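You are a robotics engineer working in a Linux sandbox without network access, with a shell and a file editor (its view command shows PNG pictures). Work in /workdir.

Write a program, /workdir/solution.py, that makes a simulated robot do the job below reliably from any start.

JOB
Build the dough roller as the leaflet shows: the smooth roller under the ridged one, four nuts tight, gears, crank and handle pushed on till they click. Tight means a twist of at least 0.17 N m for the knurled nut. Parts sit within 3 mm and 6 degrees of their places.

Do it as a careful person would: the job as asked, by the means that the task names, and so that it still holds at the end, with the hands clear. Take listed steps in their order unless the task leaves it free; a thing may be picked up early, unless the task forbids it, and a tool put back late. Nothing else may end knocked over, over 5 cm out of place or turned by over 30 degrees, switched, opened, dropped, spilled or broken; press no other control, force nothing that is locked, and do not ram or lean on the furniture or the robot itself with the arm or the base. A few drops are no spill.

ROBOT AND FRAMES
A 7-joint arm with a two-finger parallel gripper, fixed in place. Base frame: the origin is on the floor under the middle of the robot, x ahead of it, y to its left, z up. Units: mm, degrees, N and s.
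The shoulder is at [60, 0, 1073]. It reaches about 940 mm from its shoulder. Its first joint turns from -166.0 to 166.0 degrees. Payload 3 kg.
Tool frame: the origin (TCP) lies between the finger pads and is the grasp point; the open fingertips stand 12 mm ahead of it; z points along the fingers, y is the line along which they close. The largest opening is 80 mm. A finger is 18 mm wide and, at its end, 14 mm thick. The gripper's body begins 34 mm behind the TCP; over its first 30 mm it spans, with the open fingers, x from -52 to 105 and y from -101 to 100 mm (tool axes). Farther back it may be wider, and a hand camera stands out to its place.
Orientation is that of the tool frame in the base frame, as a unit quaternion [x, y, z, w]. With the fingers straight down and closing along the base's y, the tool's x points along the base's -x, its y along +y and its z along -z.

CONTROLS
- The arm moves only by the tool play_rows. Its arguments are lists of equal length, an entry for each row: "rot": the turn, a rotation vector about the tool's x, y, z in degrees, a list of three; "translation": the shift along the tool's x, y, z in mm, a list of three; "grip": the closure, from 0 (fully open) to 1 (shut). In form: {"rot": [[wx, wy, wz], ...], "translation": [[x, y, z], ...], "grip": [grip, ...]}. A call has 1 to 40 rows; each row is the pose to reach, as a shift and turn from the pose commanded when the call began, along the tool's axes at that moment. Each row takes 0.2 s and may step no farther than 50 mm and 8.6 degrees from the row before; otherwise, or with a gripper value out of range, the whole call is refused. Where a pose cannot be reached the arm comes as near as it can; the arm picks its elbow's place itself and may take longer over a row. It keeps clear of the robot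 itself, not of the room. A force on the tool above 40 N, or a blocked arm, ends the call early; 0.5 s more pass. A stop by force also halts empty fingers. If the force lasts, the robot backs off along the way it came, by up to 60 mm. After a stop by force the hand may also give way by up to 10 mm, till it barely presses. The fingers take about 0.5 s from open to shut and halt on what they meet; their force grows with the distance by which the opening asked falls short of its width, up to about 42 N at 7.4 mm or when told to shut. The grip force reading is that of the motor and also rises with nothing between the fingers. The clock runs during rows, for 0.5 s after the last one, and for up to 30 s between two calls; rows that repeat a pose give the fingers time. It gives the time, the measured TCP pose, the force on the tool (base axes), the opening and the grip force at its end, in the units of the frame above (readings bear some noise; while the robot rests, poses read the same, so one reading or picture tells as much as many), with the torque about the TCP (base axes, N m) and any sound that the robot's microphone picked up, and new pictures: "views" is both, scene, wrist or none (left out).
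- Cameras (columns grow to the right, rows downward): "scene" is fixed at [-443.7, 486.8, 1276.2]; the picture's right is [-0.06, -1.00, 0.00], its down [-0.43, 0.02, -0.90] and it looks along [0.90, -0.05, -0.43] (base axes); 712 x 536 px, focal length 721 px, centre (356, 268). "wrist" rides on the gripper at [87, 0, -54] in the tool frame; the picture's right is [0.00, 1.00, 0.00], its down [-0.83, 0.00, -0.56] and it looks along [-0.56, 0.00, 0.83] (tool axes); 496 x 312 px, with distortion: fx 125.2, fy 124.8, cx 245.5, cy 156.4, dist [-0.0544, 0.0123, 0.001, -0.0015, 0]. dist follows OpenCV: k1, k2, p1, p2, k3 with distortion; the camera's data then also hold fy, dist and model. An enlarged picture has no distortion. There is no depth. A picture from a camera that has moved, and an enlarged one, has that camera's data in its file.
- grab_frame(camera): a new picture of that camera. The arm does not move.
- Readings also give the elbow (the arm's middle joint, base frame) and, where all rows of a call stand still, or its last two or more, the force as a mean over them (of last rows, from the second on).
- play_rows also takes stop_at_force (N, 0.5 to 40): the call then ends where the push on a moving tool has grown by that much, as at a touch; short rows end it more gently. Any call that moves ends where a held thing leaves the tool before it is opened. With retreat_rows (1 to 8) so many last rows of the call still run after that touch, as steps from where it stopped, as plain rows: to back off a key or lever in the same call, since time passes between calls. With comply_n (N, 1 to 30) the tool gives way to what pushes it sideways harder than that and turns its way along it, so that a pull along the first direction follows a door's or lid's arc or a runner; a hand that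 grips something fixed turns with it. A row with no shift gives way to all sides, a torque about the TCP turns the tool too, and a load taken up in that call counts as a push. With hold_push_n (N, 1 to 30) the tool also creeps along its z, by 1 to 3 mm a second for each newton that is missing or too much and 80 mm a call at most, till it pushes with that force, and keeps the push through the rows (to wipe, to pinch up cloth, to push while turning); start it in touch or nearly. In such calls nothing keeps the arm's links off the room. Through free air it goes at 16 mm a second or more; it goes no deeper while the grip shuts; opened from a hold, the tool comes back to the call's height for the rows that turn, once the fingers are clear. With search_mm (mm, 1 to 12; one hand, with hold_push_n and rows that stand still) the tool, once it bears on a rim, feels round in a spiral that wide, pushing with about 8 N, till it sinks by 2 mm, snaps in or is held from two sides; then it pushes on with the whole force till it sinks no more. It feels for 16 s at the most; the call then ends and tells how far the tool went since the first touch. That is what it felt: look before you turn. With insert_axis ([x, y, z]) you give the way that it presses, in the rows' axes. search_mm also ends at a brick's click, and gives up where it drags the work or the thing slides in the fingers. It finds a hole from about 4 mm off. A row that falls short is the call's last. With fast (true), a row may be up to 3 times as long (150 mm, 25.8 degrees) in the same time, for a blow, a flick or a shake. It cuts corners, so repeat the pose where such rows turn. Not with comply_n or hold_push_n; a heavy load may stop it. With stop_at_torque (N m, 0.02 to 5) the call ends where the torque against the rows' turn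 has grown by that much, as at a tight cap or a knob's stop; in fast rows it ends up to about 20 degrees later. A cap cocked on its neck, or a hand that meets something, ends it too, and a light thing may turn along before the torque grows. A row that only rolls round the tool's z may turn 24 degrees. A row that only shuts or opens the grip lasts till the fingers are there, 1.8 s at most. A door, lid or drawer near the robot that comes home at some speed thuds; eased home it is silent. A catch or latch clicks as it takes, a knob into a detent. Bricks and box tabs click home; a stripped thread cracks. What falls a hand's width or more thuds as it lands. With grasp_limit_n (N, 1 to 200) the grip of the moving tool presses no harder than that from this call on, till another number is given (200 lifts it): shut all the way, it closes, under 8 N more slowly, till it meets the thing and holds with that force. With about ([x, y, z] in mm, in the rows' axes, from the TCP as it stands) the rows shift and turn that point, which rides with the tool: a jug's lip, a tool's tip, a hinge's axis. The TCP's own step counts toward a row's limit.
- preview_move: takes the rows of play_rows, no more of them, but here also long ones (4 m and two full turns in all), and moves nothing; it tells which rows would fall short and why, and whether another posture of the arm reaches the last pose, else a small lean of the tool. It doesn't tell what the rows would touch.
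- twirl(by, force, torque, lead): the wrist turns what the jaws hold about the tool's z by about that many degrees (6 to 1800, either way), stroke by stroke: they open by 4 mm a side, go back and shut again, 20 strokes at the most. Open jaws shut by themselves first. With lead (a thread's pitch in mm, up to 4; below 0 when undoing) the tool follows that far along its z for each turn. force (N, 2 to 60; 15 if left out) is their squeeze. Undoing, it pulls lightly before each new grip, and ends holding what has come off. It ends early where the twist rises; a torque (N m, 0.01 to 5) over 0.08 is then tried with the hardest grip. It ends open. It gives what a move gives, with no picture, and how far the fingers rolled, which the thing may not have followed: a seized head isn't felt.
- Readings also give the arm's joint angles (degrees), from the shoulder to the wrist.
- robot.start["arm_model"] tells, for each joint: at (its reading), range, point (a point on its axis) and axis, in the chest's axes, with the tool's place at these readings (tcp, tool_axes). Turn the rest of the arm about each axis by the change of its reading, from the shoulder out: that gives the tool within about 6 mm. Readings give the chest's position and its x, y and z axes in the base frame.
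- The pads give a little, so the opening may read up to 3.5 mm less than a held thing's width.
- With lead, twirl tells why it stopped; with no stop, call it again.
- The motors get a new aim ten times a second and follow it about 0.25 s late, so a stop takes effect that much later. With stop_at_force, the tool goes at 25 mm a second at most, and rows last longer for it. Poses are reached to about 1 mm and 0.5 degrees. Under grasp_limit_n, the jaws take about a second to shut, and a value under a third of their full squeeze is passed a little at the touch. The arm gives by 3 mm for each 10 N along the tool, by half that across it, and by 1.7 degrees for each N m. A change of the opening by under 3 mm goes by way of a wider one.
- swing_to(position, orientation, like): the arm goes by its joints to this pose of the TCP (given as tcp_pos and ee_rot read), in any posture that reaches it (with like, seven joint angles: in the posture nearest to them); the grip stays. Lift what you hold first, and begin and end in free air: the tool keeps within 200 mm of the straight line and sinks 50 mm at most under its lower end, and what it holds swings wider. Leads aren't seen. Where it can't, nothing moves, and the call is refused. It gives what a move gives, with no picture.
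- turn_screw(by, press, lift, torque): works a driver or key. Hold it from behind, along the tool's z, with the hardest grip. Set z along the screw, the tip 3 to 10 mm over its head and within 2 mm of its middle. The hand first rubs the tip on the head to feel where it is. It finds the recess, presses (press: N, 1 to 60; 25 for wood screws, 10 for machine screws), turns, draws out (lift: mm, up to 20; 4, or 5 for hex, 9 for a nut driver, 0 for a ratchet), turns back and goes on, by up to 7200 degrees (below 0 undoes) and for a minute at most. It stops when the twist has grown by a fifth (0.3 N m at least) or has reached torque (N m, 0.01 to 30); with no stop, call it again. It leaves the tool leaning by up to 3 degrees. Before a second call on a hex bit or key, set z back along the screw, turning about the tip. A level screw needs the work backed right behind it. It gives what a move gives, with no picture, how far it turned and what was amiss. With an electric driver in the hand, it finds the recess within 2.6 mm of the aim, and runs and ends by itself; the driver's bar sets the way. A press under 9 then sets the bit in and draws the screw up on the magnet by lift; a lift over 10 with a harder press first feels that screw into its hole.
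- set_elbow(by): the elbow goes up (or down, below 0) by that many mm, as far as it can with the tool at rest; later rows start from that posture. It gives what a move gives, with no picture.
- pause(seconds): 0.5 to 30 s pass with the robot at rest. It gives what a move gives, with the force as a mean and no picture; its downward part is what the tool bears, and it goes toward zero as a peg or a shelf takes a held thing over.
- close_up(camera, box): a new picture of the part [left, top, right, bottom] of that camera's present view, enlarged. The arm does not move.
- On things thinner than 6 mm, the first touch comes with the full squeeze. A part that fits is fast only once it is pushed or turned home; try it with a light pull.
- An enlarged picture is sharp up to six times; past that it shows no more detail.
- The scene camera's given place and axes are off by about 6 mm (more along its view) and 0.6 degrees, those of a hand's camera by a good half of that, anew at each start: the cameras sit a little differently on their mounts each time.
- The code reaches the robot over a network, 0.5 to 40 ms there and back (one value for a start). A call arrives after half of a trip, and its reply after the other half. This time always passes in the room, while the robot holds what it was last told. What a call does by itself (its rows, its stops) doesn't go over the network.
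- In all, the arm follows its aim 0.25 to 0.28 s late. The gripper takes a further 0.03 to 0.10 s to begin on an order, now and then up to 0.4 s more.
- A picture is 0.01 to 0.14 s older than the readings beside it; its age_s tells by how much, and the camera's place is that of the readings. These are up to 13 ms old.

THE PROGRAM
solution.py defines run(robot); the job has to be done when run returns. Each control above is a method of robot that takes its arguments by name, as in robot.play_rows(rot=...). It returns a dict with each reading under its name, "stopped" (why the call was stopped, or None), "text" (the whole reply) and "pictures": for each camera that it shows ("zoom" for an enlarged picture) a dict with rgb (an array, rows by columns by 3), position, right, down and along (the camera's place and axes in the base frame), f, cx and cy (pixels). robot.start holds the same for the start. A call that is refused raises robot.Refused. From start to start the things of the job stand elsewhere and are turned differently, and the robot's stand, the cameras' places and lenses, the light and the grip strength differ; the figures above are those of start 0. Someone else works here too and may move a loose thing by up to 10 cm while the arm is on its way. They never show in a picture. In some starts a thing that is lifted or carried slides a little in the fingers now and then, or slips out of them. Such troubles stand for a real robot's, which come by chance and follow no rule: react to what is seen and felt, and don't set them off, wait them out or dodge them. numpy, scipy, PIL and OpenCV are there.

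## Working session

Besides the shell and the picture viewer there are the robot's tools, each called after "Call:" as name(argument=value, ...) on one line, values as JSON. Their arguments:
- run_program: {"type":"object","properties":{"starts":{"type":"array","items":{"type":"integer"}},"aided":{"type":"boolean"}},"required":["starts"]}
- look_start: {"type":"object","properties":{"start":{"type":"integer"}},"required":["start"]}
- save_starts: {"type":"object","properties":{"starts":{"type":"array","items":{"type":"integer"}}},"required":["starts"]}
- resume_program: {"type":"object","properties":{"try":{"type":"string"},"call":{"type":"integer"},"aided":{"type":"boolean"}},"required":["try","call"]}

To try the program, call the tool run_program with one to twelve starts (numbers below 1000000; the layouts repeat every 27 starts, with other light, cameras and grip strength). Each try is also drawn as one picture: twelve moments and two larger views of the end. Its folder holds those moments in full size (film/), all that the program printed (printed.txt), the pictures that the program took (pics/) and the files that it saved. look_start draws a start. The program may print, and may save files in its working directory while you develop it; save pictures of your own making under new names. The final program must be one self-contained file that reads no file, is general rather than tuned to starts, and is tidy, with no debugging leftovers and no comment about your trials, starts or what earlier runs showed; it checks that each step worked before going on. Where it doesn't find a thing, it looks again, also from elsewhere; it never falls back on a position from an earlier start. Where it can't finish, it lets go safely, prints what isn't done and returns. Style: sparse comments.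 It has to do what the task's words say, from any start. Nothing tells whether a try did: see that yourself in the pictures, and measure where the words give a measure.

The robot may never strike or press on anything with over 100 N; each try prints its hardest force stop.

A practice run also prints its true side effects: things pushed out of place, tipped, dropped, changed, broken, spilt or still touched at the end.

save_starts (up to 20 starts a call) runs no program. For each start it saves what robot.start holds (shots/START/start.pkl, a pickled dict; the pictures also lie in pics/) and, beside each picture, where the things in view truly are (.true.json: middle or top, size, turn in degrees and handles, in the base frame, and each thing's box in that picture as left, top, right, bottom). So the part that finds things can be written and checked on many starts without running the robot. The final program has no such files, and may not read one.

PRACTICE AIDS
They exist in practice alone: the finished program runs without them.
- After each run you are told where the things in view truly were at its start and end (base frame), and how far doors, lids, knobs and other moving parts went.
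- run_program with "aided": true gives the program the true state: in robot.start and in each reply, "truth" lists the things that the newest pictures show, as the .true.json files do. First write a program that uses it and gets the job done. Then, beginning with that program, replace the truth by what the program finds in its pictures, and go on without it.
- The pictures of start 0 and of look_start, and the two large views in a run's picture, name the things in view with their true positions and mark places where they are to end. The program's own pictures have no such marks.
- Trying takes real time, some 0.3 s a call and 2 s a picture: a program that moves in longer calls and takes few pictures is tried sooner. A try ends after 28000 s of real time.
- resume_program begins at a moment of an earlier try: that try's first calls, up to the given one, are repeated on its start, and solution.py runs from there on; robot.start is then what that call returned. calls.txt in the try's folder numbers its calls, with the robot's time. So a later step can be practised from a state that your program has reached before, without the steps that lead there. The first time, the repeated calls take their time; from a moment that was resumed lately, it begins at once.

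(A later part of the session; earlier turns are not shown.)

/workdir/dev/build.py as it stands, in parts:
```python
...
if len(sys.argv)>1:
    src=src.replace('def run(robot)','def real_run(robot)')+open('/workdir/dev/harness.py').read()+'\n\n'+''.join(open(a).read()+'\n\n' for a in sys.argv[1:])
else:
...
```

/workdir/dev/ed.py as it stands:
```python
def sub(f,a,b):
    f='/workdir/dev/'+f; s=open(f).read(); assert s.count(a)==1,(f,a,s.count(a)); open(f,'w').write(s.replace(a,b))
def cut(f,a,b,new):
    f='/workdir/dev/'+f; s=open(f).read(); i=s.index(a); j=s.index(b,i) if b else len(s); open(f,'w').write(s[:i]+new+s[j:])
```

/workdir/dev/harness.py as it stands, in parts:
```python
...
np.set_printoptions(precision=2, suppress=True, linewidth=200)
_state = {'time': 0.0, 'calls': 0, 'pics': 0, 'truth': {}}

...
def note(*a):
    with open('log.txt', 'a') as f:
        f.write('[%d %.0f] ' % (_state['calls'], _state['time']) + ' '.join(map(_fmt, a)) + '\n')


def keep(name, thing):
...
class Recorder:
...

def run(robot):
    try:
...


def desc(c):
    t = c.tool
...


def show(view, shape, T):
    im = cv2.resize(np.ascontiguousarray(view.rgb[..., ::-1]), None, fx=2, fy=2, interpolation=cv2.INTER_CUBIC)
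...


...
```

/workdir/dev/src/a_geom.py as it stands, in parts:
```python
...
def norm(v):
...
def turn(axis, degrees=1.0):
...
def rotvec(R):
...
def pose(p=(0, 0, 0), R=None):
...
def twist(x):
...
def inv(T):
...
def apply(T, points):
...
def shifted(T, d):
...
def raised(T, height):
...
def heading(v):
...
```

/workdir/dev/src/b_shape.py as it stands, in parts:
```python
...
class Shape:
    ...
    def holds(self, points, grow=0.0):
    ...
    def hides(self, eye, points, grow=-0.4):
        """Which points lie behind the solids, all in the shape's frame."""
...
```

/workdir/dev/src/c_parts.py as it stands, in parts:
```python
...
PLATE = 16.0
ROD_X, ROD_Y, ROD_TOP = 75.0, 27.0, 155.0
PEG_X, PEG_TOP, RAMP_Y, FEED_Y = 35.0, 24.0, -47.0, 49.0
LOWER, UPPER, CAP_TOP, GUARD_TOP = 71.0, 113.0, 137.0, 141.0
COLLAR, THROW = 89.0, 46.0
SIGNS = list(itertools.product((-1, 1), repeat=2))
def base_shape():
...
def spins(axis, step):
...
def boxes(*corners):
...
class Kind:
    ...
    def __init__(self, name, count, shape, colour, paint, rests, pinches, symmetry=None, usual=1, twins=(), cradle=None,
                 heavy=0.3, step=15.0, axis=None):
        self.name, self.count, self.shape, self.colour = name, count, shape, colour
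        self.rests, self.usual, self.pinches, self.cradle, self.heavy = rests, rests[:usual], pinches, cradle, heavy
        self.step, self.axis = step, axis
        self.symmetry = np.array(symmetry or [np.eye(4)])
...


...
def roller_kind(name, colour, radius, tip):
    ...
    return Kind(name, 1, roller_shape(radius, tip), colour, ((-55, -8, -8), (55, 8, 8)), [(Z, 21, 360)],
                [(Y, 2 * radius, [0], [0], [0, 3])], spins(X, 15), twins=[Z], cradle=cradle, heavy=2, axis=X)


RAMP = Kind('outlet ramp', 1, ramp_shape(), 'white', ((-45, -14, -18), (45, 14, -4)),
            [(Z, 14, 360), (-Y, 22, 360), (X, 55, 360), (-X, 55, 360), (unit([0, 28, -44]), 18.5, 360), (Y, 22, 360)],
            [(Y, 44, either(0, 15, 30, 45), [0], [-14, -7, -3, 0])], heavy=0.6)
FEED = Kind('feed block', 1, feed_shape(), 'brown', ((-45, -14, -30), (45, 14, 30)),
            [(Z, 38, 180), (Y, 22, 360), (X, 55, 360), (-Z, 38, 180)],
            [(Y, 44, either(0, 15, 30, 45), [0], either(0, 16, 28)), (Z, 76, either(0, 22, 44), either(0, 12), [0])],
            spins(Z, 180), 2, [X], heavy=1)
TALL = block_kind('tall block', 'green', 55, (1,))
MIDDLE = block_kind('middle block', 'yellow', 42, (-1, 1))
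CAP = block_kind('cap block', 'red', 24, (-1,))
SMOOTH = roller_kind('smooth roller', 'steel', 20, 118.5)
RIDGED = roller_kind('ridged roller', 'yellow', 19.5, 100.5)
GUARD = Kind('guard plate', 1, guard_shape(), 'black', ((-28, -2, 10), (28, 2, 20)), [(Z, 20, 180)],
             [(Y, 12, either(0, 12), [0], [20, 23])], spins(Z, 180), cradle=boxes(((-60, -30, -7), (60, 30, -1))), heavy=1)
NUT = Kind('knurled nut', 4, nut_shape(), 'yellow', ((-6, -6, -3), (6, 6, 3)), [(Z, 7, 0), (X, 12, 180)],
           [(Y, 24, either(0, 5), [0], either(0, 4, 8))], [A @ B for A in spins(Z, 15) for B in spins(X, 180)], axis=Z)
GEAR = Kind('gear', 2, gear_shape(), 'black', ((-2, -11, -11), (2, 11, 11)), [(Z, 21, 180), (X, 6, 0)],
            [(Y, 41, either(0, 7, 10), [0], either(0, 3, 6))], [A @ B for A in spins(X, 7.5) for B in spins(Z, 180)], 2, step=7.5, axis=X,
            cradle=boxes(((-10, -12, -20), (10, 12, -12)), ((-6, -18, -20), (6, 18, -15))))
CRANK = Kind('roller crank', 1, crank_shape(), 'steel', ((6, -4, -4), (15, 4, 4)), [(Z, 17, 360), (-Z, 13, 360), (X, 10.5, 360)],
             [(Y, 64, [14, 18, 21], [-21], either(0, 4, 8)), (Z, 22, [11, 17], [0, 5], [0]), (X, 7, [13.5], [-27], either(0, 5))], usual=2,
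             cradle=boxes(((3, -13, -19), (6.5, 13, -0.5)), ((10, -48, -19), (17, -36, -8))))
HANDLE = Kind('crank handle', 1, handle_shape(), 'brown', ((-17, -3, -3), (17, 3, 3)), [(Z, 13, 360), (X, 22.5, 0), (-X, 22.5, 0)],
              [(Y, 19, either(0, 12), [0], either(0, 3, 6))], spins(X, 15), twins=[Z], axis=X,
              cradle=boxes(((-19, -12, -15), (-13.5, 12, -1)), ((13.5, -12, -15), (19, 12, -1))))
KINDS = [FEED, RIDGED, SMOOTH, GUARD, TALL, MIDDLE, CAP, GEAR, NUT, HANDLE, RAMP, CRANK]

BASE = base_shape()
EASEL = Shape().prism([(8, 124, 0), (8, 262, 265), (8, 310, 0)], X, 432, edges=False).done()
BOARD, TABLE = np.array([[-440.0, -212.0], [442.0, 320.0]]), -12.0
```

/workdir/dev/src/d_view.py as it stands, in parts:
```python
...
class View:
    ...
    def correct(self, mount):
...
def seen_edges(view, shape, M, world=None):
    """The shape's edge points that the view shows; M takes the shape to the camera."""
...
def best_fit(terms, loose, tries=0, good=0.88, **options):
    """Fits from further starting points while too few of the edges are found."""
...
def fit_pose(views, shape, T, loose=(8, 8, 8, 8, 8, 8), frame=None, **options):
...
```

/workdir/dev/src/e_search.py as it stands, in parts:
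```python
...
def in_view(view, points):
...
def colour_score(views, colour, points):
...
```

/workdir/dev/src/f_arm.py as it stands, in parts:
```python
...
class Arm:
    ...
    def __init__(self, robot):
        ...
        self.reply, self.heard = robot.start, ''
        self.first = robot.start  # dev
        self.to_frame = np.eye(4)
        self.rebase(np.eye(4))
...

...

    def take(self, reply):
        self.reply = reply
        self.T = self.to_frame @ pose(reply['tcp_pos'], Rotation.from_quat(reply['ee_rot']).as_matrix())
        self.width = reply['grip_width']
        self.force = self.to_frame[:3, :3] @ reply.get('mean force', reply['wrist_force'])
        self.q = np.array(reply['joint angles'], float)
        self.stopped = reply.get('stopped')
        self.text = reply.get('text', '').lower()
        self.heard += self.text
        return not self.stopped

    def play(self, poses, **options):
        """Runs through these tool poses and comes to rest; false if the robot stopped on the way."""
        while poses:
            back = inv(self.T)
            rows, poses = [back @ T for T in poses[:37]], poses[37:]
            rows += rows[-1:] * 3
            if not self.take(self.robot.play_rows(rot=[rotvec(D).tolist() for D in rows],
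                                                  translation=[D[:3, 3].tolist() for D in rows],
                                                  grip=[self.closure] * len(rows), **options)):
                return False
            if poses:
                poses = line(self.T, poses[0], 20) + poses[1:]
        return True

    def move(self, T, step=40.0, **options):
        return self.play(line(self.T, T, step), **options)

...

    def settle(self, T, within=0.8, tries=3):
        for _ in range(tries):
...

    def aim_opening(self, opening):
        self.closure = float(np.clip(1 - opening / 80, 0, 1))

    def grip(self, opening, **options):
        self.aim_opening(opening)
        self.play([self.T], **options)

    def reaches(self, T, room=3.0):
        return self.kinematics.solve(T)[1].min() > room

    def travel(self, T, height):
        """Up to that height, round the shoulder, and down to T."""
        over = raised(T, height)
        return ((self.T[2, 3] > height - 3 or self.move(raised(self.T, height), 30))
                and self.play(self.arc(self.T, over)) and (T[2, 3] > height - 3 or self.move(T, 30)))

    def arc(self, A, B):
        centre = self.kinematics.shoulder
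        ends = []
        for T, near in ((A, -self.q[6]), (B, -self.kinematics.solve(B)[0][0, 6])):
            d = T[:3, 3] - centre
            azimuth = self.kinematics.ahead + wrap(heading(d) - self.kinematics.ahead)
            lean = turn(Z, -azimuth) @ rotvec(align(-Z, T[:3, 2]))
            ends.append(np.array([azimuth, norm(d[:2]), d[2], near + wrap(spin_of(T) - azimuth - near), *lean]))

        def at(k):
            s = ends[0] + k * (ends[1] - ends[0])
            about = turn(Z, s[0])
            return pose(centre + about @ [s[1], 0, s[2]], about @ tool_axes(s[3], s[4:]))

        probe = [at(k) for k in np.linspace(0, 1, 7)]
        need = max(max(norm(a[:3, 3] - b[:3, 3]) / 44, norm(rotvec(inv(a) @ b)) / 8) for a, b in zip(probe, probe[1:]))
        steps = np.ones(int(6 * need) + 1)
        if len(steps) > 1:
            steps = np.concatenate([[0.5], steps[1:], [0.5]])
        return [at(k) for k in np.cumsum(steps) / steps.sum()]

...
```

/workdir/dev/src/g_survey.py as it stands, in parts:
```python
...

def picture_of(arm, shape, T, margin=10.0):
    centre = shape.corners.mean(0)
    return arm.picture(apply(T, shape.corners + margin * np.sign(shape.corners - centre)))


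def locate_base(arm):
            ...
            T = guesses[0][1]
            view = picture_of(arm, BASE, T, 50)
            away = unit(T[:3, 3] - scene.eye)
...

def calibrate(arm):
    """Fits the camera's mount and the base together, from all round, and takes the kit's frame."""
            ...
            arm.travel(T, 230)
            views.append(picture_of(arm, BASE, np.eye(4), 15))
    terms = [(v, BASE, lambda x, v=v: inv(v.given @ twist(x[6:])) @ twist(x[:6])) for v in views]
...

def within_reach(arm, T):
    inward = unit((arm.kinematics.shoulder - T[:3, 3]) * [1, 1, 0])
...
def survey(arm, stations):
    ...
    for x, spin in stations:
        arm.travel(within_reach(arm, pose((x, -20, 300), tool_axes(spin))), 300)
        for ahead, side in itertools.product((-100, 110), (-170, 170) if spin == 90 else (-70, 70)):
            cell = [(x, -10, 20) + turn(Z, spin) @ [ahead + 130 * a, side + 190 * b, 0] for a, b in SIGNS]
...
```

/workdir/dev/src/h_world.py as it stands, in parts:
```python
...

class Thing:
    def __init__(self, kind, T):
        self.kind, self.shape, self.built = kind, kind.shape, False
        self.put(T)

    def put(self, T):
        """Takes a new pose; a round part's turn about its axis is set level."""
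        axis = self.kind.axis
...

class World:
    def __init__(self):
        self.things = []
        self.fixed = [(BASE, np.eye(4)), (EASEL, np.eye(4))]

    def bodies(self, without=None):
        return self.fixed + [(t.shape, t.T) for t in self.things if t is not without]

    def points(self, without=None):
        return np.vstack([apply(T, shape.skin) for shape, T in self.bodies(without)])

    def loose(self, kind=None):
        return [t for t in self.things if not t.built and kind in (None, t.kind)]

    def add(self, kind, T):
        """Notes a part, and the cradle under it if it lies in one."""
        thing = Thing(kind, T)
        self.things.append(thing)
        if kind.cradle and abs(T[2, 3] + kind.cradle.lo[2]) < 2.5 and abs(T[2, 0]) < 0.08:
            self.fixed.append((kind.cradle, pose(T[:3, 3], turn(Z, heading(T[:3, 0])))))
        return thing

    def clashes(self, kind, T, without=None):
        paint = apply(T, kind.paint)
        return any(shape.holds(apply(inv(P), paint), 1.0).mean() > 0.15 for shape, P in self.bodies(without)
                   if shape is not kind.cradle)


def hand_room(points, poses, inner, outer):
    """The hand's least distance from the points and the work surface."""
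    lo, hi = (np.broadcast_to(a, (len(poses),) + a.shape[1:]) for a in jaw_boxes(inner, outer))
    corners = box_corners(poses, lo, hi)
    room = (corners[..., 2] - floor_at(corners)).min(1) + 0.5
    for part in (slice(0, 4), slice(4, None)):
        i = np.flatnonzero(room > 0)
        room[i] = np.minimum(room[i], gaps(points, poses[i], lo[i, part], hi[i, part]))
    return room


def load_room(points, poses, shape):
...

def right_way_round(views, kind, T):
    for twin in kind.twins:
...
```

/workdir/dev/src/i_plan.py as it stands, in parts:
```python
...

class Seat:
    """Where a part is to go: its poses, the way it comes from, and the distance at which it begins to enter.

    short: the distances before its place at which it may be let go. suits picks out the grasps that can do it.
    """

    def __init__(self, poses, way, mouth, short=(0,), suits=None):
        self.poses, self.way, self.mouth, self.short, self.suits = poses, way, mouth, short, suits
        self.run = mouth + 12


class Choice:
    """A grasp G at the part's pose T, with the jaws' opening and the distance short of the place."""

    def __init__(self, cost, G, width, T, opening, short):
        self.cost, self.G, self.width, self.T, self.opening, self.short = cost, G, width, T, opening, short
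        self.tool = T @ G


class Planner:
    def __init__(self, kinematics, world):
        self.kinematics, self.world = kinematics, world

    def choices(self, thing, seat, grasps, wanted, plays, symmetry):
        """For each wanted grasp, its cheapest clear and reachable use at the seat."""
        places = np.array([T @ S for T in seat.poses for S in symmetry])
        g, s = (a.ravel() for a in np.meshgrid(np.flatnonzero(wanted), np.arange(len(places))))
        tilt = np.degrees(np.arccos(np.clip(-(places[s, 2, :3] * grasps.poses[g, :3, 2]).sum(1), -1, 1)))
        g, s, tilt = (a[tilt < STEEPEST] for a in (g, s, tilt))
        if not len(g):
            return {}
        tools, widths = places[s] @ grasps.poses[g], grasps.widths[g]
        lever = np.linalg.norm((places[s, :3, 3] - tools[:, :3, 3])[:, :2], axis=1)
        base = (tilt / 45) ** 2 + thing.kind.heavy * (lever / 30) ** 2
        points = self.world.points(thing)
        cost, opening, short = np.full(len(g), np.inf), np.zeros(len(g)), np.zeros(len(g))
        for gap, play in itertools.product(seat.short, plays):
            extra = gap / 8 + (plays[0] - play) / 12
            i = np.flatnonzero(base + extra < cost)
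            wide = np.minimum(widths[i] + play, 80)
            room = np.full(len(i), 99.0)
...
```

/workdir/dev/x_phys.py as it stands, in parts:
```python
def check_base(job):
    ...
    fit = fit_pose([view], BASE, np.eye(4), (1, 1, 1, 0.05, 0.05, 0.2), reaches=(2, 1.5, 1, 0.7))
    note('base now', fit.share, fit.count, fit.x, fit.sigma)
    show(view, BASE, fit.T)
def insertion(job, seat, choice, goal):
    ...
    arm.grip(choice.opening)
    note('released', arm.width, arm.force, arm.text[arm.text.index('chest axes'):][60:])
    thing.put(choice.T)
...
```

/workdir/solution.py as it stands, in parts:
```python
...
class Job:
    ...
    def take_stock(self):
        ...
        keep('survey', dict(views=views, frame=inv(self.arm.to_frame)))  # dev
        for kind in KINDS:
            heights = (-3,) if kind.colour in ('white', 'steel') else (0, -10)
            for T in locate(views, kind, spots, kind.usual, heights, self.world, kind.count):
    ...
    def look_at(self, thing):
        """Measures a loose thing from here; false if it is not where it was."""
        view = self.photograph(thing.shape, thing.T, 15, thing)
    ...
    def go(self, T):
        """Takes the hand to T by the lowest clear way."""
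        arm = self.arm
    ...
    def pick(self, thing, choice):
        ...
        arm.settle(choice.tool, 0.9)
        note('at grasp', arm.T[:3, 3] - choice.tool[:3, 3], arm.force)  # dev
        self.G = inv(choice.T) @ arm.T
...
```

View /workdir/pics/a.jpg

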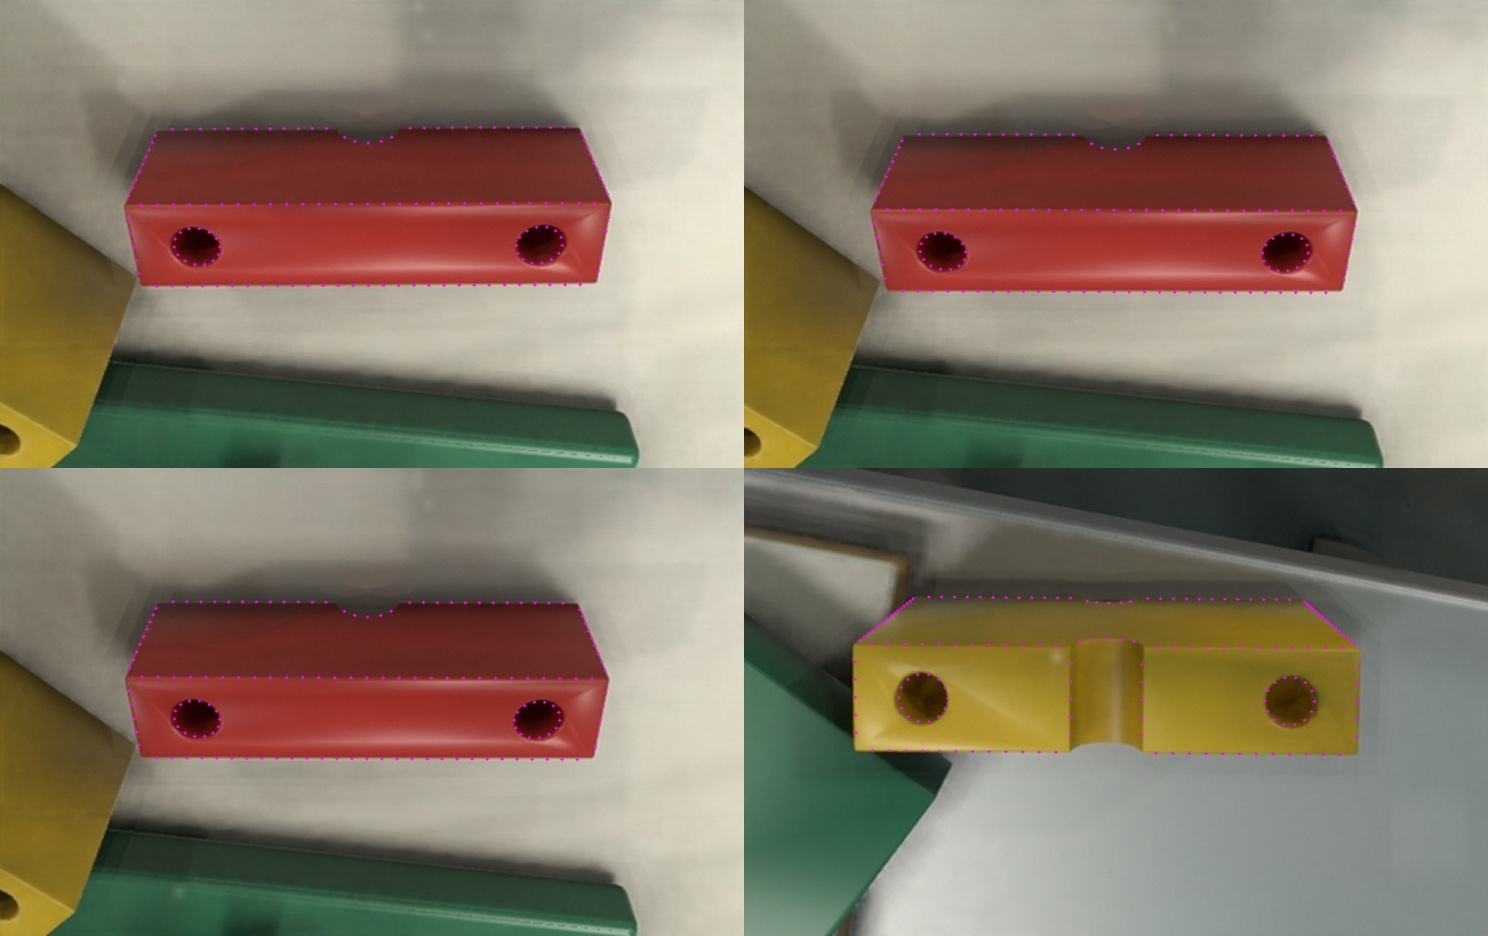

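```bash
cd /workdir/dev; python - <<'E'
from ed import *
# ---- arm
cut('src/f_arm.py','    def take(self, reply):','    def move(self','''    def take(self, reply):
        self.reply = reply
        self.T = self.to_frame @ pose(reply['tcp_pos'], Rotation.from_quat(reply['ee_rot']).as_matrix())
        self.width = reply['grip_width']
        self.force = self.to_frame[:3, :3] @ reply.get('mean force', reply['wrist_force'])
        self.q = np.array(reply['joint angles'], float)
        self.stopped = reply.get('stopped')
        self.text = reply.get('text', '').lower()
        self.heard += self.text
        return not self.stopped

    def play(self, poses, **options):
        """Runs through these tool poses and comes to rest; false if the robot stopped on the way."""
        while poses:
            back = inv(self.T)
            rows, poses = [back @ T for T in poses[:38]], poses[38:]
            rows += rows[-1:] * 2
            if not self.take(self.robot.play_rows(rot=[rotvec(D).tolist() for D in rows],
                                                  translation=[D[:3, 3].tolist() for D in rows],
                                                  grip=[self.closure] * len(rows), **options)):
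                return False
            if poses:
                poses = line(self.T, poses[0], 45) + poses[1:]
        return True

''')
cut('src/f_arm.py','    def settle(self','    def aim_opening','''    def push(self, direction, force, **options):
        """Bears on something with a steady force."""
        return self.play([self.T], hold_push_n=force, insert_axis=(direction @ self.T[:3, :3]).tolist(), **options)

''')
cut('src/f_arm.py','    def travel(self','    def arc(self','''    def travel(self, T, height):
        """Up to that height, round the shoulder, and down to T; false if it did not get there."""
        start, over = raised(self.T, height), raised(T, height)
        rising = line(self.T, start, 30) + [start] if start[2, 3] > self.T[2, 3] + 3 else []
        if not self.play(rising + self.arc(start, over)):
            return False
        like = self.kinematics.solve(over)[0][0]
        if self.off(over)[0] > 12 or self.off(over)[1] > 4:
            note('swing', self.off(over), self.q, like)  # dev
            if not self.swing(over, like):
                return False
        elif abs(self.q[2] - like[2]) > 30:
            self.take(self.robot.set_elbow(by=150))
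            note('elbow', self.off(over), self.q, like)  # dev
        return T[2, 3] > height - 3 and self.off(T)[0] < 5 or self.play(line(self.T, over, 10) + line(over, T, 30))

    def swing(self, T, like):
        T = inv(self.to_frame) @ T
        try:
            return self.take(self.robot.swing_to(position=T[:3, 3].tolist(), like=like.tolist(),
                                                 orientation=Rotation.from_matrix(T[:3, :3]).as_quat().tolist()))
        except self.robot.Refused:
            return False

''')
sub('src/f_arm.py',"        self.first = robot.start  # dev\n","")
sub('src/f_arm.py','''        self.play([self.T], **options)

    def reaches''','''        return self.play([self.T], **options)

    def reaches''')
# ---- calibration
cut('src/g_survey.py','def calibrate(arm)','def within_reach','''def touch_plate(arm):
    """By how much the base's plate lies higher than the pictures say."""
    T = max((pose((0, 0, PLATE + 12), tool_axes(spin)) for spin in (0, 180)), key=lambda T: arm.kinematics.solve(T)[1][0])
    arm.aim_opening(0)
    arm.travel(shifted(T, 20 * Z), 200)
    arm.move(shifted(T, -6 * Z), 4, stop_at_force=3)
    arm.push(-Z, 4)
    error = arm.T[2, 3] - T[2, 3]
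    note('touch', error, arm.force)  # dev
    felt = arm.force[2] > 1.5 and abs(error) < 5
    arm.aim_opening(80)
    arm.shift(10 * Z)
    return error if felt else 0.0


def calibrate(arm):
    """Fits the camera's mount and the base together, from all round, and takes the kit's frame."""
    arm.rebase(locate_base(arm))
    views = []
    for spin, lean in ((0, 22), (90, 25), (90, -22), (250, 0), (180, 22)):
        T = look_pose((0, 0, 70), tool_axes(spin, lean * X), 340)
        if arm.reaches(T) and arm.travel(T, 230):
            views.append(picture_of(arm, BASE, np.eye(4), 15))

    def adjust(loose, reaches):
        terms = [(v, BASE, lambda x, v=v: inv(v.given @ arm.mount @ twist(x[6:])) @ twist(x[:6])) for v in views]
        fit = best_fit(terms, loose, 20, 0.9, reaches=reaches)
        note('mount', fit.x, fit.share, fit.spread, len(views))  # dev
        if fit.share < 0.7:
            raise Trouble('the base could not be measured')
        arm.mount = arm.mount @ twist(fit.x[6:])
        rebase(twist(fit.x[:6]))

    def rebase(T):
        arm.rebase(T)
        for view in views:
            view.given = inv(T) @ view.given
            view.correct(arm.mount)

    adjust((7, 7, 7, 0.3, 0.3, 1.5, 4, 4, 6, 0.5, 0.5, 0.5), (12, 9, 6, 4, 3, 2, 1.2, 0.8, 0.6, 0.6))
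    error = touch_plate(arm)
    arm.mount = arm.mount @ pose(-error * np.array([0, np.cross(SIGHT, Y)[2], SIGHT[2]]))
    rebase(pose(error * Z))
    adjust((1, 1, 0.03, 0.03, 0.03, 0.3, 2, 2, 2, 0.3, 0.3, 0.3), (1.5, 1, 0.8, 0.6))
    note('frame', inv(arm.to_frame)[:3, 3], np.degrees(inv(arm.to_frame)[:2, 2]))  # dev
    for view in views:
        view.blockers = []
    arm.cast = board_colour(views)


''')
sub('src/g_survey.py','''        arm.travel(within_reach(arm, pose((x, -20, 300), tool_axes(spin))), 300)
''','''        if not arm.travel(within_reach(arm, pose((x, -20, 300), tool_axes(spin))), 300):
            continue
''')
# ---- world
cut('src/h_world.py','class Thing:','    def put(','''class Thing:
    def __init__(self, kind, T):
        self.kind, self.shape, self.built = kind, kind.shape, False
        self.failed = []
        self.put(T)

''')
cut('src/h_world.py','class World:','def hand_room','''class World:
    def __init__(self):
        self.base = np.eye(4)
        self.things = []
        self.cradles = []

    def bodies(self, *without):
        return ([(BASE, self.base), (EASEL, np.eye(4))] + [(kind.cradle, T) for kind, T in self.cradles]
                + [(t.shape, t.T) for t in self.things if t not in without])

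    def points(self, *without):
        return np.vstack([apply(T, shape.skin) for shape, T in self.bodies(*without)])

    def loose(self, kind=None):
        return [t for t in self.things if not t.built and kind in (None, t.kind)]

    def built(self, kind=None):
        return [t for t in self.things if t.built and kind in (None, t.kind)]

    def missing(self, kind):
        return kind.count - len(self.loose(kind)) - len(self.built(kind))

    def move_base(self, D):
        self.base = D @ self.base
        for thing in self.built():
            thing.T = D @ thing.T

    def note_cradle(self, thing):
        kind, T = thing.kind, thing.T
        if kind.cradle and abs(T[2, 3] + kind.cradle.lo[2]) < 3.5 and abs(T[2, 0]) < 0.08:
            self.cradles = [(k, P) for k, P in self.cradles if k is not kind or norm(P[:3, 3] - T[:3, 3]) > 30]
            self.cradles.append((kind, pose((*T[:2, 3], -kind.cradle.lo[2]), turn(Z, heading(T[:3, 0])))))

    def clashes(self, kind, T):
        paint = apply(T, kind.paint)
        return any(shape.holds(apply(inv(P), paint), 1.0).mean() > 0.15 for shape, P in self.bodies() if shape is not kind.cradle)


''')
cut('src/h_world.py','def right_way_round',None,'''def right_way_round(views, kind, T, trust=0.0):
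    for twin in kind.twins:
        rival = T @ twin
        lead = evidence(views, kind.shape, T, rival) - evidence(views, kind.shape, rival, T) + 0.7 * (T[2, 2] - rival[2, 2]) * (kind.axis is None)
        note('  twin', kind.name, lead, T[2, 2])  # dev
        if lead + trust < 0:
            T = rival
    return T


def agreement(views, kind, T):
    return match(views, kind, T[None, :3, :3], T[None, :3, 3])[0]


def locate(views, kind, spots, rests, heights, world):
    """Poses of the missing parts of a kind, which clash with nothing known."""
    found = []
    for T in search(views, kind, spots, rests, heights):
        if not world.clashes(kind, T):
            fit = refine(views, kind, T, (3, 2, 1.5, 1))
            agreed = agreement(views, kind, fit.T)
            skin = apply(fit.T, kind.shape.skin)
            if fit.share > 0.45 and agreed > 0.22 and (skin[:, 2] - floor_at(skin, -8)).min() > -4:
                found.append((fit.share + agreed, fit.T))
    chosen = []
    for merit, T in sorted(found, key=lambda f: -f[0]):
        paint = apply(T, kind.paint)
        if len(chosen) < world.missing(kind) and not any(kind.shape.holds(apply(inv(P), paint), 2.0).any() for P in chosen):
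            note('  found', kind.name, merit, T[:3, 3], T[2, :3])  # dev
            chosen.append(right_way_round(views, kind, T))
    return chosen


def update(world, views, spots, heights=(0, -10), thorough=False):
    """Strikes out the loose parts that these views do not show where they were, and looks for the missing ones."""
    for thing in world.loose():
        paint = apply(thing.T, thing.kind.paint)
        clear = [v for v in views if in_view(v, paint)[1].all() and
                 not any(shape.hides(apply(inv(T), v.eye), apply(inv(T), paint)).mean() > 0.3 for shape, T in world.bodies(thing))]
        if clear and agreement(clear, thing.kind, thing.T) < 0.1:
            note('  gone', thing.kind.name, thing.T[:3, 3], agreement(clear, thing.kind, thing.T))  # dev
            world.things.remove(thing)
    for kind in KINDS:
        if world.missing(kind):
            for T in locate(views, kind, spots, kind.rests if thorough else kind.usual, heights, world):
                world.things.append(Thing(kind, T))
                if not thorough:
                    world.note_cradle(world.things[-1])
''')
# ---- planner
cut('src/i_plan.py','class Seat:',None,'''class Seat:
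    """Where a part is to go: its poses, the way it comes from, and the distance at which it begins to enter.

    short: the distances before its place at which it may be let go. suits picks out the grasps that can do it.
    """

    def __init__(self, poses, way, mouth, short=(0,), suits=lambda G: True):
        self.poses, self.way, self.mouth, self.short, self.suits = poses, way, mouth, short, suits
        self.run = mouth + 18

    def on(self, T):
        return Seat([T @ P for P in self.poses], T[:3, :3] @ self.way, self.mouth, self.short, self.suits)


class Choice:
    """A grasp G at the part's pose T, with the jaws' opening and the distance short of the place."""

    def __init__(self, cost, G, width, T, opening, short):
        self.cost, self.G, self.width, self.T, self.opening, self.short = cost, G, width, T, opening, short
        self.tool = T @ G


class Plan:
    """A pick, and where the part then goes: to its seat, or down for a new grasp."""

    def __init__(self, cost, thing, pick, place, final):
        self.cost, self.thing, self.pick, self.place, self.final = cost, thing, pick, place, final


def cheapest(options):
    return min((o for o in options if o), key=lambda o: o.cost, default=None)


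class Planner:
    def __init__(self, arm, world):
        self.arm, self.world = arm, world

    def choices(self, thing, seat, grasps, wanted, plays, leeway=0.0):
        """For each wanted grasp, its cheapest clear and reachable use at the seat."""
        places = np.array([T @ S for T in seat.poses for S in thing.kind.symmetry])
        g, s = (a.ravel() for a in np.meshgrid(np.flatnonzero(wanted), np.arange(len(places))))
        tilt = np.degrees(np.arccos(np.clip(-(places[s, 2, :3] * grasps.poses[g, :3, 2]).sum(1), -1, 1)))
        g, s, tilt = (a[tilt < STEEPEST + 3 * leeway] for a in (g, s, tilt))
        if not len(g):
            return {}
        tools, widths, least = places[s] @ grasps.poses[g], grasps.widths[g], LEAST_ROOM - leeway
        lever = np.linalg.norm((places[s, :3, 3] - tools[:, :3, 3])[:, :2], axis=1)
        base = (tilt / 45) ** 2 + thing.kind.heavy * (lever / 30) ** 2
        base += 0.1 * (3 - (tools[:, :3, :3] * self.arm.T[:3, :3]).sum((1, 2)))
        for T in thing.failed:
            base += 3 * (np.linalg.norm(tools[:, :3, 3] - T[:3, 3], axis=1) < 20) * ((tools[:, :3, :3] * T[:3, :3]).sum((1, 2)) > 2.8)
        points = self.world.points(thing)

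        def room_along(i, wide, offsets):
            room = np.full(len(i), 99.0)
            for d in offsets:
                j = np.flatnonzero(room > least)
                if len(j):
                    room[j] = np.minimum(room[j], hand_room(points, shifted(tools[i[j]], d), widths[i[j]], wide[j]))
            return room

        cost, opening, short = np.full(len(g), np.inf), np.zeros(len(g)), np.zeros(len(g))
        for gap, play in itertools.product(seat.short, plays):
            extra = gap / 6 + (plays[0] - play) / 12
            i = np.flatnonzero(base + extra < cost)
            wide = np.minimum(widths[i] + play, 80)
            room = room_along(i, wide, np.outer(np.linspace(gap, max(gap, seat.run), int(max(0, seat.run - gap) / 25) + 2), seat.way))
            trial = np.where(room > least, base[i] + extra + (np.maximum(8 - room, 0) / 4) ** 2, np.inf)
            better = trial < cost[i]
            cost[i[better]], opening[i[better]], short[i[better]] = trial[better], wide[better], gap
        i = np.flatnonzero(np.isfinite(cost))
        rises = np.arange(30, ROD_TOP + 30 - places[0, 2, 3] - seat.run * seat.way[2], 30)
        cost[i[room_along(i, opening[i], seat.run * seat.way + np.outer(rises, Z)) <= least]] = np.inf
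        for d in (0, 1):
            i = np.flatnonzero(np.isfinite(cost))
            if len(i):
                _, slack, joints = self.arm.kinematics.solve(shifted(tools[i], np.outer(np.maximum(short[i], d * seat.run), seat.way)))
                fine = (slack > 2 - leeway) & (arm_room(points, joints) > -5 * leeway)
                cost[i] += np.where(fine, (np.maximum(16 - slack, 0) / 14) ** 2, np.inf)
        best = {}
        for i in np.argsort(cost):
            if np.isfinite(cost[i]) and g[i] not in best:
                best[g[i]] = Choice(cost[i], grasps.poses[g[i]], widths[i], places[s[i]], opening[i], short[i])
        return best

    def picks(self, thing, T, indices):
        grasps = grasps_of(thing.kind)
        return self.choices(thing, Seat([T], Z, 27), grasps, np.isin(np.arange(len(grasps.poses)), list(indices)), (15, 7))

    def fits(self, thing, seat):
        grasps = grasps_of(thing.kind)
        return self.choices(thing, seat, grasps, [seat.suits(G) for G in grasps.poses], (6,))

    def as_held(self, thing, seat, G, width):
        return self.choices(thing, seat, Grasps([G], [width], [0]), [seat.suits(G)], (6,), 2.0).get(0)

    def direct(self, thing, fits):
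        """The cheapest pick from which the part can go straight to its seat."""
        costs = grasps_of(thing.kind).costs
        return cheapest(Plan(pick.cost + fits[g].cost + costs[g], thing, pick, fits[g], True)
                        for g, pick in self.picks(thing, thing.T, fits).items())

    def free_spots(self, thing, count=3):
        spots = np.array([(x, y, 0.0) for x in range(-390, 400, 20) for y in range(-160, 200, 20)])
        points = self.world.points(thing)
        room = cKDTree(points[points[:, 2] > 2, :2]).query(spots[:, :2])[0] - thing.shape.radius
        room = np.minimum(room, 30 + np.minimum(spots[:, :2] - BOARD[0], BOARD[1] - spots[:, :2]).min(1) - thing.shape.radius)
        distance = np.linalg.norm((spots - self.arm.kinematics.shoulder)[:, :2], axis=1)
        merit = np.minimum(room, 70) - np.maximum(np.abs(distance - 560) - 80, 0) / 2 - np.linalg.norm(spots - thing.T[:3, 3], axis=1) / 30
        chosen = []
        for i in np.argsort(-merit):
            if len(chosen) < count and room[i] > 4 and all(norm(spots[i] - p) > 70 for p in chosen):
                chosen.append(spots[i])
        return chosen

    def resting_places(self, thing):
        """Poses in which the part can be set down, grouped by the way up: in its empty cradle, and on each firm face."""
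        kind, others = thing.kind, self.world.loose()
        groups = [[T for k, T in self.world.cradles
                   if k is kind and all(norm(t.T[:3, 3] - T[:3, 3]) > 30 for t in others if t is not thing)]]
        spots = self.free_spots(thing)
        for R in (align(up, Z) for up, _, _ in kind.rests):
            if steady(kind, R) or (kind.cradle and not any(groups)):
                F = pose((0, 0, -(kind.shape.corners @ R[2]).min()), R)
                groups.append([pose(spot, turn(Z, yaw)) @ F for spot in spots for yaw in range(0, 360, 45)])
        return [group for group in groups if group]

    def staged(self, thing, fits=None):
        """A pick and a place to set the part down, from which it is fewer regrasps from its seat."""
        kind, grasps = thing.kind, grasps_of(thing.kind)
        groups, usable = self.resting_places(thing), []
        for group in groups:
            tools = (group[0] @ kind.symmetry)[:, None] @ grasps.poses
            fine = -tools[..., 2, 2] > np.cos(np.radians(STEEPEST))
            widths = np.broadcast_to(grasps.widths, fine.shape)[fine]
            fine[fine] = hand_room(np.zeros((0, 3)), tools[fine], widths, widths + 7) > LEAST_ROOM
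            usable.append(fine.any(0))
        picks = self.picks(thing, thing.T, np.flatnonzero(np.any(usable, axis=0))) if groups else {}
        onward = grasps.costs + [0 if fits is None else fits[g].cost if g in fits else np.inf for g in range(len(grasps.costs))]
        best = None
        for regrasps in range(1, 4):
            fresh = [i for i, u in enumerate(usable) if np.isfinite(onward[u]).any()]
            for i in fresh:
                first = sorted((g for g in picks if usable[i][g]), key=lambda g: picks[g].cost + grasps.costs[g])[:40]
                then = [g for g in np.argsort(onward) if usable[i][g] and np.isfinite(onward[g])][:30]
                for T in groups[i] if first else ():
                    plan = cheapest(Plan(picks[g].cost + down.cost + grasps.costs[g] + 2 * regrasps, thing, picks[g], down, False)
                                    for g, down in self.picks(thing, T, first).items())
                    if plan and (not best or plan.cost < best.cost):
                        plan.cost += min((up.cost + onward[g] for g, up in self.picks(thing, T, then).items()), default=np.inf)
                        best = cheapest([best, plan]) if np.isfinite(plan.cost) else best
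            if best or not fresh:
                break
            onward = np.where(np.any([usable[i] for i in fresh], axis=0), np.minimum(onward, grasps.costs + 2), onward)
        return best

    def making_room(self, thing, fits):
        """Sets aside a neighbour that keeps the fingers from this part."""
        near = [t for t in self.world.loose() if t is not thing and norm(t.middle - thing.middle) < 230]
        for other in sorted(near, key=lambda t: cKDTree(t.corners).query(apply(thing.T, thing.shape.skin))[0].min()):
            self.world.things.remove(other)
            helps = self.direct(thing, fits) or self.staged(thing, fits)
            self.world.things.append(other)
            plan = helps and self.staged(other)
            if plan:
                return plan

    def plan(self, things, fits):
        return (cheapest(self.direct(t, fits) for t in things) or cheapest(self.staged(t, fits) for t in things)
                or cheapest(self.making_room(t, fits) for t in things))

    def down_as_held(self, thing, G, width):
        return cheapest(self.as_held(thing, Seat(group, Z, 27), G, width) for group in self.resting_places(thing))


def steady(kind, R):
    """Whether the part stands firm when turned so."""
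    corners = kind.shape.corners @ R.T
    foot = corners[corners[:, 2] < corners[:, 2].min() + 0.5, :2].astype(np.float32)
    return len(foot) > 2 and cv2.pointPolygonTest(cv2.convexHull(foot), tuple((R @ kind.shape.middle)[:2]), True) > 7


def leaflet():
    """The steps in order, with their seats on the base; the handle's seat is on the crank."""
    def on_rods(x, height, top):
        mouth = ROD_TOP - top + height
        return Seat([pose((x, 0, top - height / 2))], Z, mouth, sorted({0, *range(10, int(mouth - height - 15), 10)}))

    def axial(G):
        return abs(G[2, 2]) > 0.997 and norm(G[:2, 3]) < 1.6 and -10.5 < G[2, 3] * G[2, 2] < -5.5

    steps = [(RAMP, Seat([pose((0, RAMP_Y, PLATE + 25))], Z, PEG_TOP - PLATE)), (FEED, Seat([pose((0, FEED_Y, PLATE + 38))], Z, PEG_TOP - PLATE))]
    steps += [(TALL, on_rods(x, 55, LOWER)) for x in (-ROD_X, ROD_X)]
    steps += [(SMOOTH, Seat([pose((0, 0, LOWER))], Z, 40, range(24, 40, 2)))]
    steps += [(MIDDLE, on_rods(x, 42, UPPER)) for x in (-ROD_X, ROD_X)]
    steps += [(RIDGED, Seat([pose((0, 0, UPPER))], Z, 10))]
    steps += [(CAP, on_rods(x, 24, CAP_TOP)) for x in (-ROD_X, ROD_X)]
    steps += [(GUARD, Seat([pose((0, 0, CAP_TOP))], Z, ROD_TOP - CAP_TOP))]
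    steps += [(NUT, Seat([pose((a * ROD_X, b * ROD_Y, GUARD_TOP + 7))], Z, ROD_TOP - GUARD_TOP, suits=axial)) for a, b in SIGNS]
    steps += [(GEAR, Seat([pose((COLLAR + 6, 0, z))], X, mouth)) for z, mouth in ((LOWER, 31.5), (UPPER, 13.5))]
    steps += [(CRANK, Seat([pose((COLLAR + 12, 0, LOWER)) @ S for S in spins(X, 15)], X, 19.5, suits=lambda G: abs(G[1, 1]) > 0.9))]
    return steps + [(HANDLE, Seat([pose((17 + 22.5, -THROW, 0))], X, 28))]
''')
E
cat > src/j_job.py <<'E'
# ---------------------------------------------------------------- looking, carrying and picking

STATIONS = [(390, 90), (130, 90), (-130, 90), (-390, 90)]
MORE_STATIONS = [(-400, 0), (-250, 180), (250, 0), (400, 180)]
OVER_LOOSE = 88.0


def grid(xs, ys):
    spots = np.array([(x, y, 0.0) for x in np.arange(*xs, 7) for y in np.arange(*ys, 7)])
    return spots[~EASEL.holds(spots + Z, -5)]


class Handler:
    """Finds, picks up, carries and sets down parts. G is the tool's pose in the frame of the held part."""

    def __init__(self, robot):
        self.arm, self.world = Arm(robot), World()
        self.planner = Planner(self.arm, self.world)
        self.held, self.G, self.span = None, None, 0.0
        self.last_seen = {}

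    def take_stock(self, wanted=KINDS, thorough=False):
        spots, views = grid((-600, 540), (-250, 270)), []
        for stations in (STATIONS, MORE_STATIONS):
            self.go(raised(self.arm.T, 300))
            views += survey(self.arm, stations)
            keep('survey', dict(views=views, frame=inv(self.arm.to_frame)))  # dev
            update(self.world, views, spots, thorough=thorough)
            if not any(self.world.missing(kind) for kind in wanted):
                return
        if not thorough:
            update(self.world, views, spots, thorough=True)

    def look_round(self, place, kind=None):
        """Looks over the things near a place, from further sides while one of this kind is missing."""
        place = np.array([*place[:2], 0.0])
        spots, views = grid(place[0] + np.array([-170, 170]), place[1] + np.array([-170, 170])), []
        heights = (0, -10) + (PLATE, 92, GUARD_TOP) * (norm(place - self.world.base[:3, 3]) < 200)
        self.arm.aim_opening(80)
        outward = heading(place - self.arm.kinematics.shoulder)
        for spin in (outward, outward + 90, outward - 90):
            self.go(within_reach(self.arm, pose(place * [1, 0.7, 0] + 260 * Z, tool_axes(spin))))
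            views += [self.arm.picture([place + turn(Z, spin) @ [ahead + 110 * a, 170 * b, 20] for a, b in SIGNS]) for ahead in (-70, 70)]
            keep('round%d' % _state['calls'], dict(views=views, place=place))  # dev
            update(self.world, views, spots, heights, True)
            if not kind or not self.world.missing(kind):
                return

    def find(self, kind):
        if kind in self.last_seen:
            self.look_round(self.last_seen.pop(kind), kind)
        if not self.world.loose(kind):
            self.take_stock([kind], True)
        if not self.world.loose(kind):
            raise Trouble('the %s was not found' % kind.name)

    def lose(self, thing, place, why):
        self.world.things.remove(thing)
        self.last_seen[thing.kind] = place
        raise Trouble('the %s %s' % (thing.kind.name, why))

    def photograph(self, points, *subjects):
        """A picture round these points, which knows what may hide the subjects."""
        view = self.arm.picture(points)
        view.blockers += [(shape, T, -0.5) for shape, T in self.world.bodies(self.held, *subjects)]
        if self.held and self.held not in subjects:
            view.blockers.append((self.held.shape, self.arm.T @ inv(self.G), 1.0))
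        return view

    def measure(self, thing):
        view = self.photograph(around(thing.shape, thing.T, 15), thing)
        fit = refine([view], thing.kind, thing.T, (4, 3, 2, 1.5, 1, 0.7), 25)
        fit.paint = colour_score([view], thing.kind.colour, apply(fit.T, thing.kind.paint)[None])[0]
        note('look', thing.kind.name, fit.share, fit.paint, 'moved', fit.T[:3, 3] - thing.T[:3, 3], rotvec(fit.T @ inv(thing.T)))  # dev
        show(view, thing.shape, fit.T)  # dev
        return view, fit

    def look_at(self, thing, sure):
        view, fit = self.measure(thing)
        if fit.share < (0.5 if sure else thing.kind.sharp) or fit.paint < 0.5:
            self.lose(thing, thing.middle, 'is not where it was')
        thing.put(right_way_round([view], thing.kind, fit.T, 1.5))
        if any(kind is thing.kind and norm(T[:3, 3] - thing.T[:3, 3]) < 8 for kind, T in self.world.cradles):
            self.world.note_cradle(thing)

    def check_hold(self):
        if self.held and self.arm.width < self.span - 4:
            thing, self.held = self.held, None
            self.lose(thing, self.arm.T[:3, 3], 'slipped out')

    def measure_hold(self):
        """Measures how the held part lies in the fingers; false if the picture does not tell."""
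        self.check_hold()
        thing, arm = self.held, self.arm
        T = arm.T @ inv(self.G)
        view = self.photograph(around(thing.shape, T, 12), thing)
        fit = fit_pose([view], thing.shape, T, (2, 0.7, 2, 1, 3, 1), arm.T, reaches=(3, 2, 1.5, 1, 0.7, 0.5), tries=12, good=0.8)
        if fit.share < thing.kind.sharp:
            wide = fit_pose([view], thing.shape, T, (6, 1, 6, 3, 12, 3), arm.T, reaches=(5, 3, 2, 1.5, 1, 0.7, 0.5), tries=30, good=0.8)
            fit = wide if wide.share > fit.share + 0.1 else fit
        note('hold', thing.kind.name, fit.share, fit.x, fit.sigma)  # dev
        show(view, thing.shape, fit.T)  # dev
        if fit.share > 0.4:
            self.G = inv(fit.T) @ arm.T
        return fit.share > 0.4

    def go(self, T):
        """Takes the hand to T by the lowest clear way."""
        arm = self.arm
        points = self.world.points(self.held)
        far = norm((T[:3, 3] - arm.T[:3, 3])[:2]) > 60

        def room(poses):
            poses = np.array(poses)
            lo, hi = jaw_boxes(0, max(arm.width, 80 * (1 - arm.closure)))
            least = hand_room(points, poses, 0, max(arm.width, 80 * (1 - arm.closure)))
            lowest = box_corners(poses, lo.repeat(len(poses), 0), hi.repeat(len(poses), 0))[..., 2].min(1)
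            if self.held:
                carried = poses @ inv(self.G)
                lowest = np.minimum(lowest, (self.held.shape.corners @ carried[:, 2, :3].T).min(0) + carried[:, 2, 3])
                least = np.minimum(least, load_room(points, carried, self.held.shape))
            return np.minimum(least, lowest + 22 - OVER_LOOSE * far)

        need = 22.0 if far else min(22.0, *(room([arm.T, T]) - 1))
        for height in np.arange(min(arm.T[2, 3], T[2, 3]), 440, 20):
            rows = [raised(arm.T, height)] + arm.arc(raised(arm.T, height), raised(T, height))
            rows += [between(A, B, 2)[0] for A, B in zip(rows, rows[1:])]
            if room(rows).min() >= need and arm_room(points, arm.kinematics.solve(rows)[2]).min() > 0:
                break
        arrived = arm.travel(T, height)
        note('go', T[:3, 3], 'height', height, 'off', arm.off(T), np.round(arm.q), arm.stopped)  # dev
        self.check_hold()
        if not arrived:
            raise Trouble('the arm did not get where it should')

    def pick(self, thing, choice):
        arm = self.arm
        arm.aim_opening(choice.opening)
        above = shifted(choice.tool, 45 * Z)
        if arm.off(above)[0] > 35 or arm.off(above)[1] > 6:
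            self.go(above)
        free = arm.play(line(arm.T, above, 5) + line(above, shifted(choice.tool, 30 * Z), 8))
        free = free and arm.move(choice.tool, 5, stop_at_force=7)
        if free and arm.off(choice.tool)[0] > 1.3:
            arm.move(choice.tool)
        note('at grasp', arm.T[:3, 3] - choice.tool[:3, 3], arm.force, arm.stopped)  # dev
        if arm.off(choice.tool)[0] < 3:
            G = inv(choice.T) @ arm.T
            arm.grip(0)
            note('gripped', arm.width, choice.width, arm.force)  # dev
            if abs(arm.width - choice.width + 0.7) < 3.5:
                self.held, self.span, self.G = thing, arm.width, G @ pose((0, (inv(G) @ choice.G)[1, 3], 0))
                on_base = norm((thing.middle - self.world.base[:3, 3])[:2]) < 110
                arm.shift(max(45, (ROD_TOP + 15 - thing.corners[:, 2].min()) * on_base) * Z, 10)
                return self.check_hold()
            arm.grip(choice.opening)
        thing.failed.append(choice.tool)
        arm.shift(50 * Z, 10)
        self.look_round(thing.middle)
        raise Trouble('the fingers did not get hold of the ' + thing.kind.name)

    def set_down(self, choice):
        """Lowers the held part till it rests, and lets go."""
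        arm, thing = self.arm, self.held
        self.go(shifted(choice.T @ self.G, 45 * Z))
        self.measure_hold()
        goal = choice.T @ self.G
        arm.play(line(arm.T, shifted(goal, 35 * Z), 5) + line(shifted(goal, 35 * Z), shifted(goal, -5 * Z), 5), stop_at_force=6)
        self.check_hold()
        note('set down', thing.kind.name, arm.T[:3, 3] - goal[:3, 3], arm.force, desc(choice))  # dev
        if arm.T[2, 3] > goal[2, 3] + 6:
            self.world.cradles.append((CLUTTER, pose((*choice.T[:2, 3], 0))))
            arm.shift(50 * Z, 10)
            raise Trouble('something lies where the %s was to be set down' % thing.kind.name)
        thing.put(choice.T)
        thing.failed, self.held = [], None
        arm.grip(choice.opening)
        arm.shift(60 * Z, 12)

    def put_aside(self):
        choice = self.planner.down_as_held(self.held, self.G, self.span)
        if not choice:
            raise Trouble('there is no place to set the %s down' % self.held.kind.name)
        self.set_down(choice)

    def fetch(self, kind, seat):
        """Ends with a part of this kind in hand, held so that it can go to the seat."""
        fits, seen, sure = None, None, False
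        for _ in range(16):
            if not self.world.loose(kind) or kind in self.last_seen:
                self.find(kind)
                sure = True
            fits = fits or self.planner.fits(self.world.loose(kind)[0], seat)
            plan = seen and seen.kind is kind and self.planner.direct(seen, fits) or self.planner.plan(self.world.loose(kind), fits)
            if not plan:
                self.lose(self.world.loose(kind)[0], self.world.loose(kind)[0].middle, 'cannot be grasped as it seems to lie')
            note('plan', plan.thing.kind.name, plan.final, plan.pick.width, plan.pick.G[:3, 3], desc(plan.pick), desc(plan.place))  # dev
            view_point = shifted(plan.pick.tool, 65 * Z)
            if seen is not plan.thing or self.arm.off(view_point)[0] > 40:
                self.arm.aim_opening(plan.pick.opening)
                self.go(view_point)
                self.look_at(plan.thing, sure)
                seen = plan.thing
                continue
            self.pick(plan.thing, plan.pick)
            self.measure_hold()
            if plan.final:
                return
            self.set_down(plan.place)
            seen, sure = None, False
        raise Trouble('no grasp of the %s suits its place' % kind.name)
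E
cat > src/k_build.py <<'E'
# ---------------------------------------------------------------- putting together

NUT_TORQUE, PITCH = 0.25, 1.0


class Builder(Handler):
    def measure_base(self, place):
        """Where the work lies as seen from here, against where it was thought to be."""
        world = self.world
        view = self.photograph([place + [90 * a, 70 * b, -30] for a, b in SIGNS] + [place + 30 * Z], *world.built())
        view.blockers += [(t.shape, t.T, -1.0) for t in world.built()]
        bodies = [(BASE, world.base)] + [(t.shape, t.T) for t in world.built()]

        def shift(x):
            return pose(place) @ twist([*x[:3], 0, 0, x[3]]) @ pose(-place)

        terms = [(view, shape, lambda x, T=T: view.to_camera @ shift(x) @ T) for shape, T in bodies]
        fit = best_fit(terms, (1, 1, 0.4, 0.4), reaches=(2, 1.5, 1, 0.7))
        if fit.share < 0.65:
            wide = best_fit(terms, (8, 8, 0.4, 3), 25, 0.75, reaches=(6, 4, 3, 2, 1.5, 1, 0.7))
            fit = wide if wide.share > fit.share + 0.12 else fit
        note('base now', fit.share, fit.count, fit.x, fit.sigma)  # dev
        show(view, BASE, shift(fit.x) @ world.base, [(s, shift(fit.x) @ T) for s, T in bodies[1:]])  # dev
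        if fit.share < 0.4:
            return np.eye(4)
        if norm(fit.x[:2]) > 1.5 or abs(fit.x[3]) > 0.7:
            world.move_base(shift([*fit.x[:2], 0, fit.x[3]]))
        return shift(fit.x)

    def seat_of(self, kind, seat):
        return seat.on(self.world.built(CRANK)[0].T if kind is HANDLE else self.world.base)

    def left(self, goal, way):
        return (self.arm.T[:3, 3] - goal[:3, 3]) @ way

    def astray(self, goal, way):
        return norm(np.cross(self.arm.T[:3, 3] - goal[:3, 3], way))

    def wiggle(self, way, degrees):
        """Rocks the held part about its way while it bears on what stops it."""
        arm = self.arm
        centre = (arm.T @ inv(self.G))[:3, 3]
        rows = [pose(centre - 2 * way, turn(way, degrees * k)) @ pose(-centre) @ arm.T for k in np.sin(np.arange(17) * np.pi / 8)]
        arm.play(rows)

    def advance(self, seat, goal, short, near):
        """Brings the held part along the seat's way till it is within near of its stop; false if it will not go."""
        arm, way, kind = self.arm, seat.way, self.held.kind
        end, remedies = short or -3, 0
        for d in (seat.mouth + 10, seat.mouth + 3):
            arm.move(shifted(goal, d * way), 4, stop_at_force=6)
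            note('  before', d, arm.T[:3, 3] - goal[:3, 3], arm.off(goal)[1], arm.stopped)  # dev
        arm.move(shifted(goal, max(end, seat.mouth - 20) * way), 4, stop_at_force=6)
        for _ in range(9):
            note('  at', arm.T[:3, 3] - goal[:3, 3], arm.off(goal)[1], arm.force, tail(arm))  # dev
            self.check_hold()
            before = self.left(goal, way)
            if self.astray(goal, way) > 3.5:
                return False
            if before < short + near:
                return True
            free = arm.shift((end - before) * way, 5, stop_at_force=12, comply_n=2)
            if not free and before - self.left(goal, way) < 1.5:
                remedies += 1
                note('  remedy', remedies, arm.T[:3, 3] - goal[:3, 3], arm.force)  # dev
                if remedies > 3:
                    return False
                if remedies == 2:
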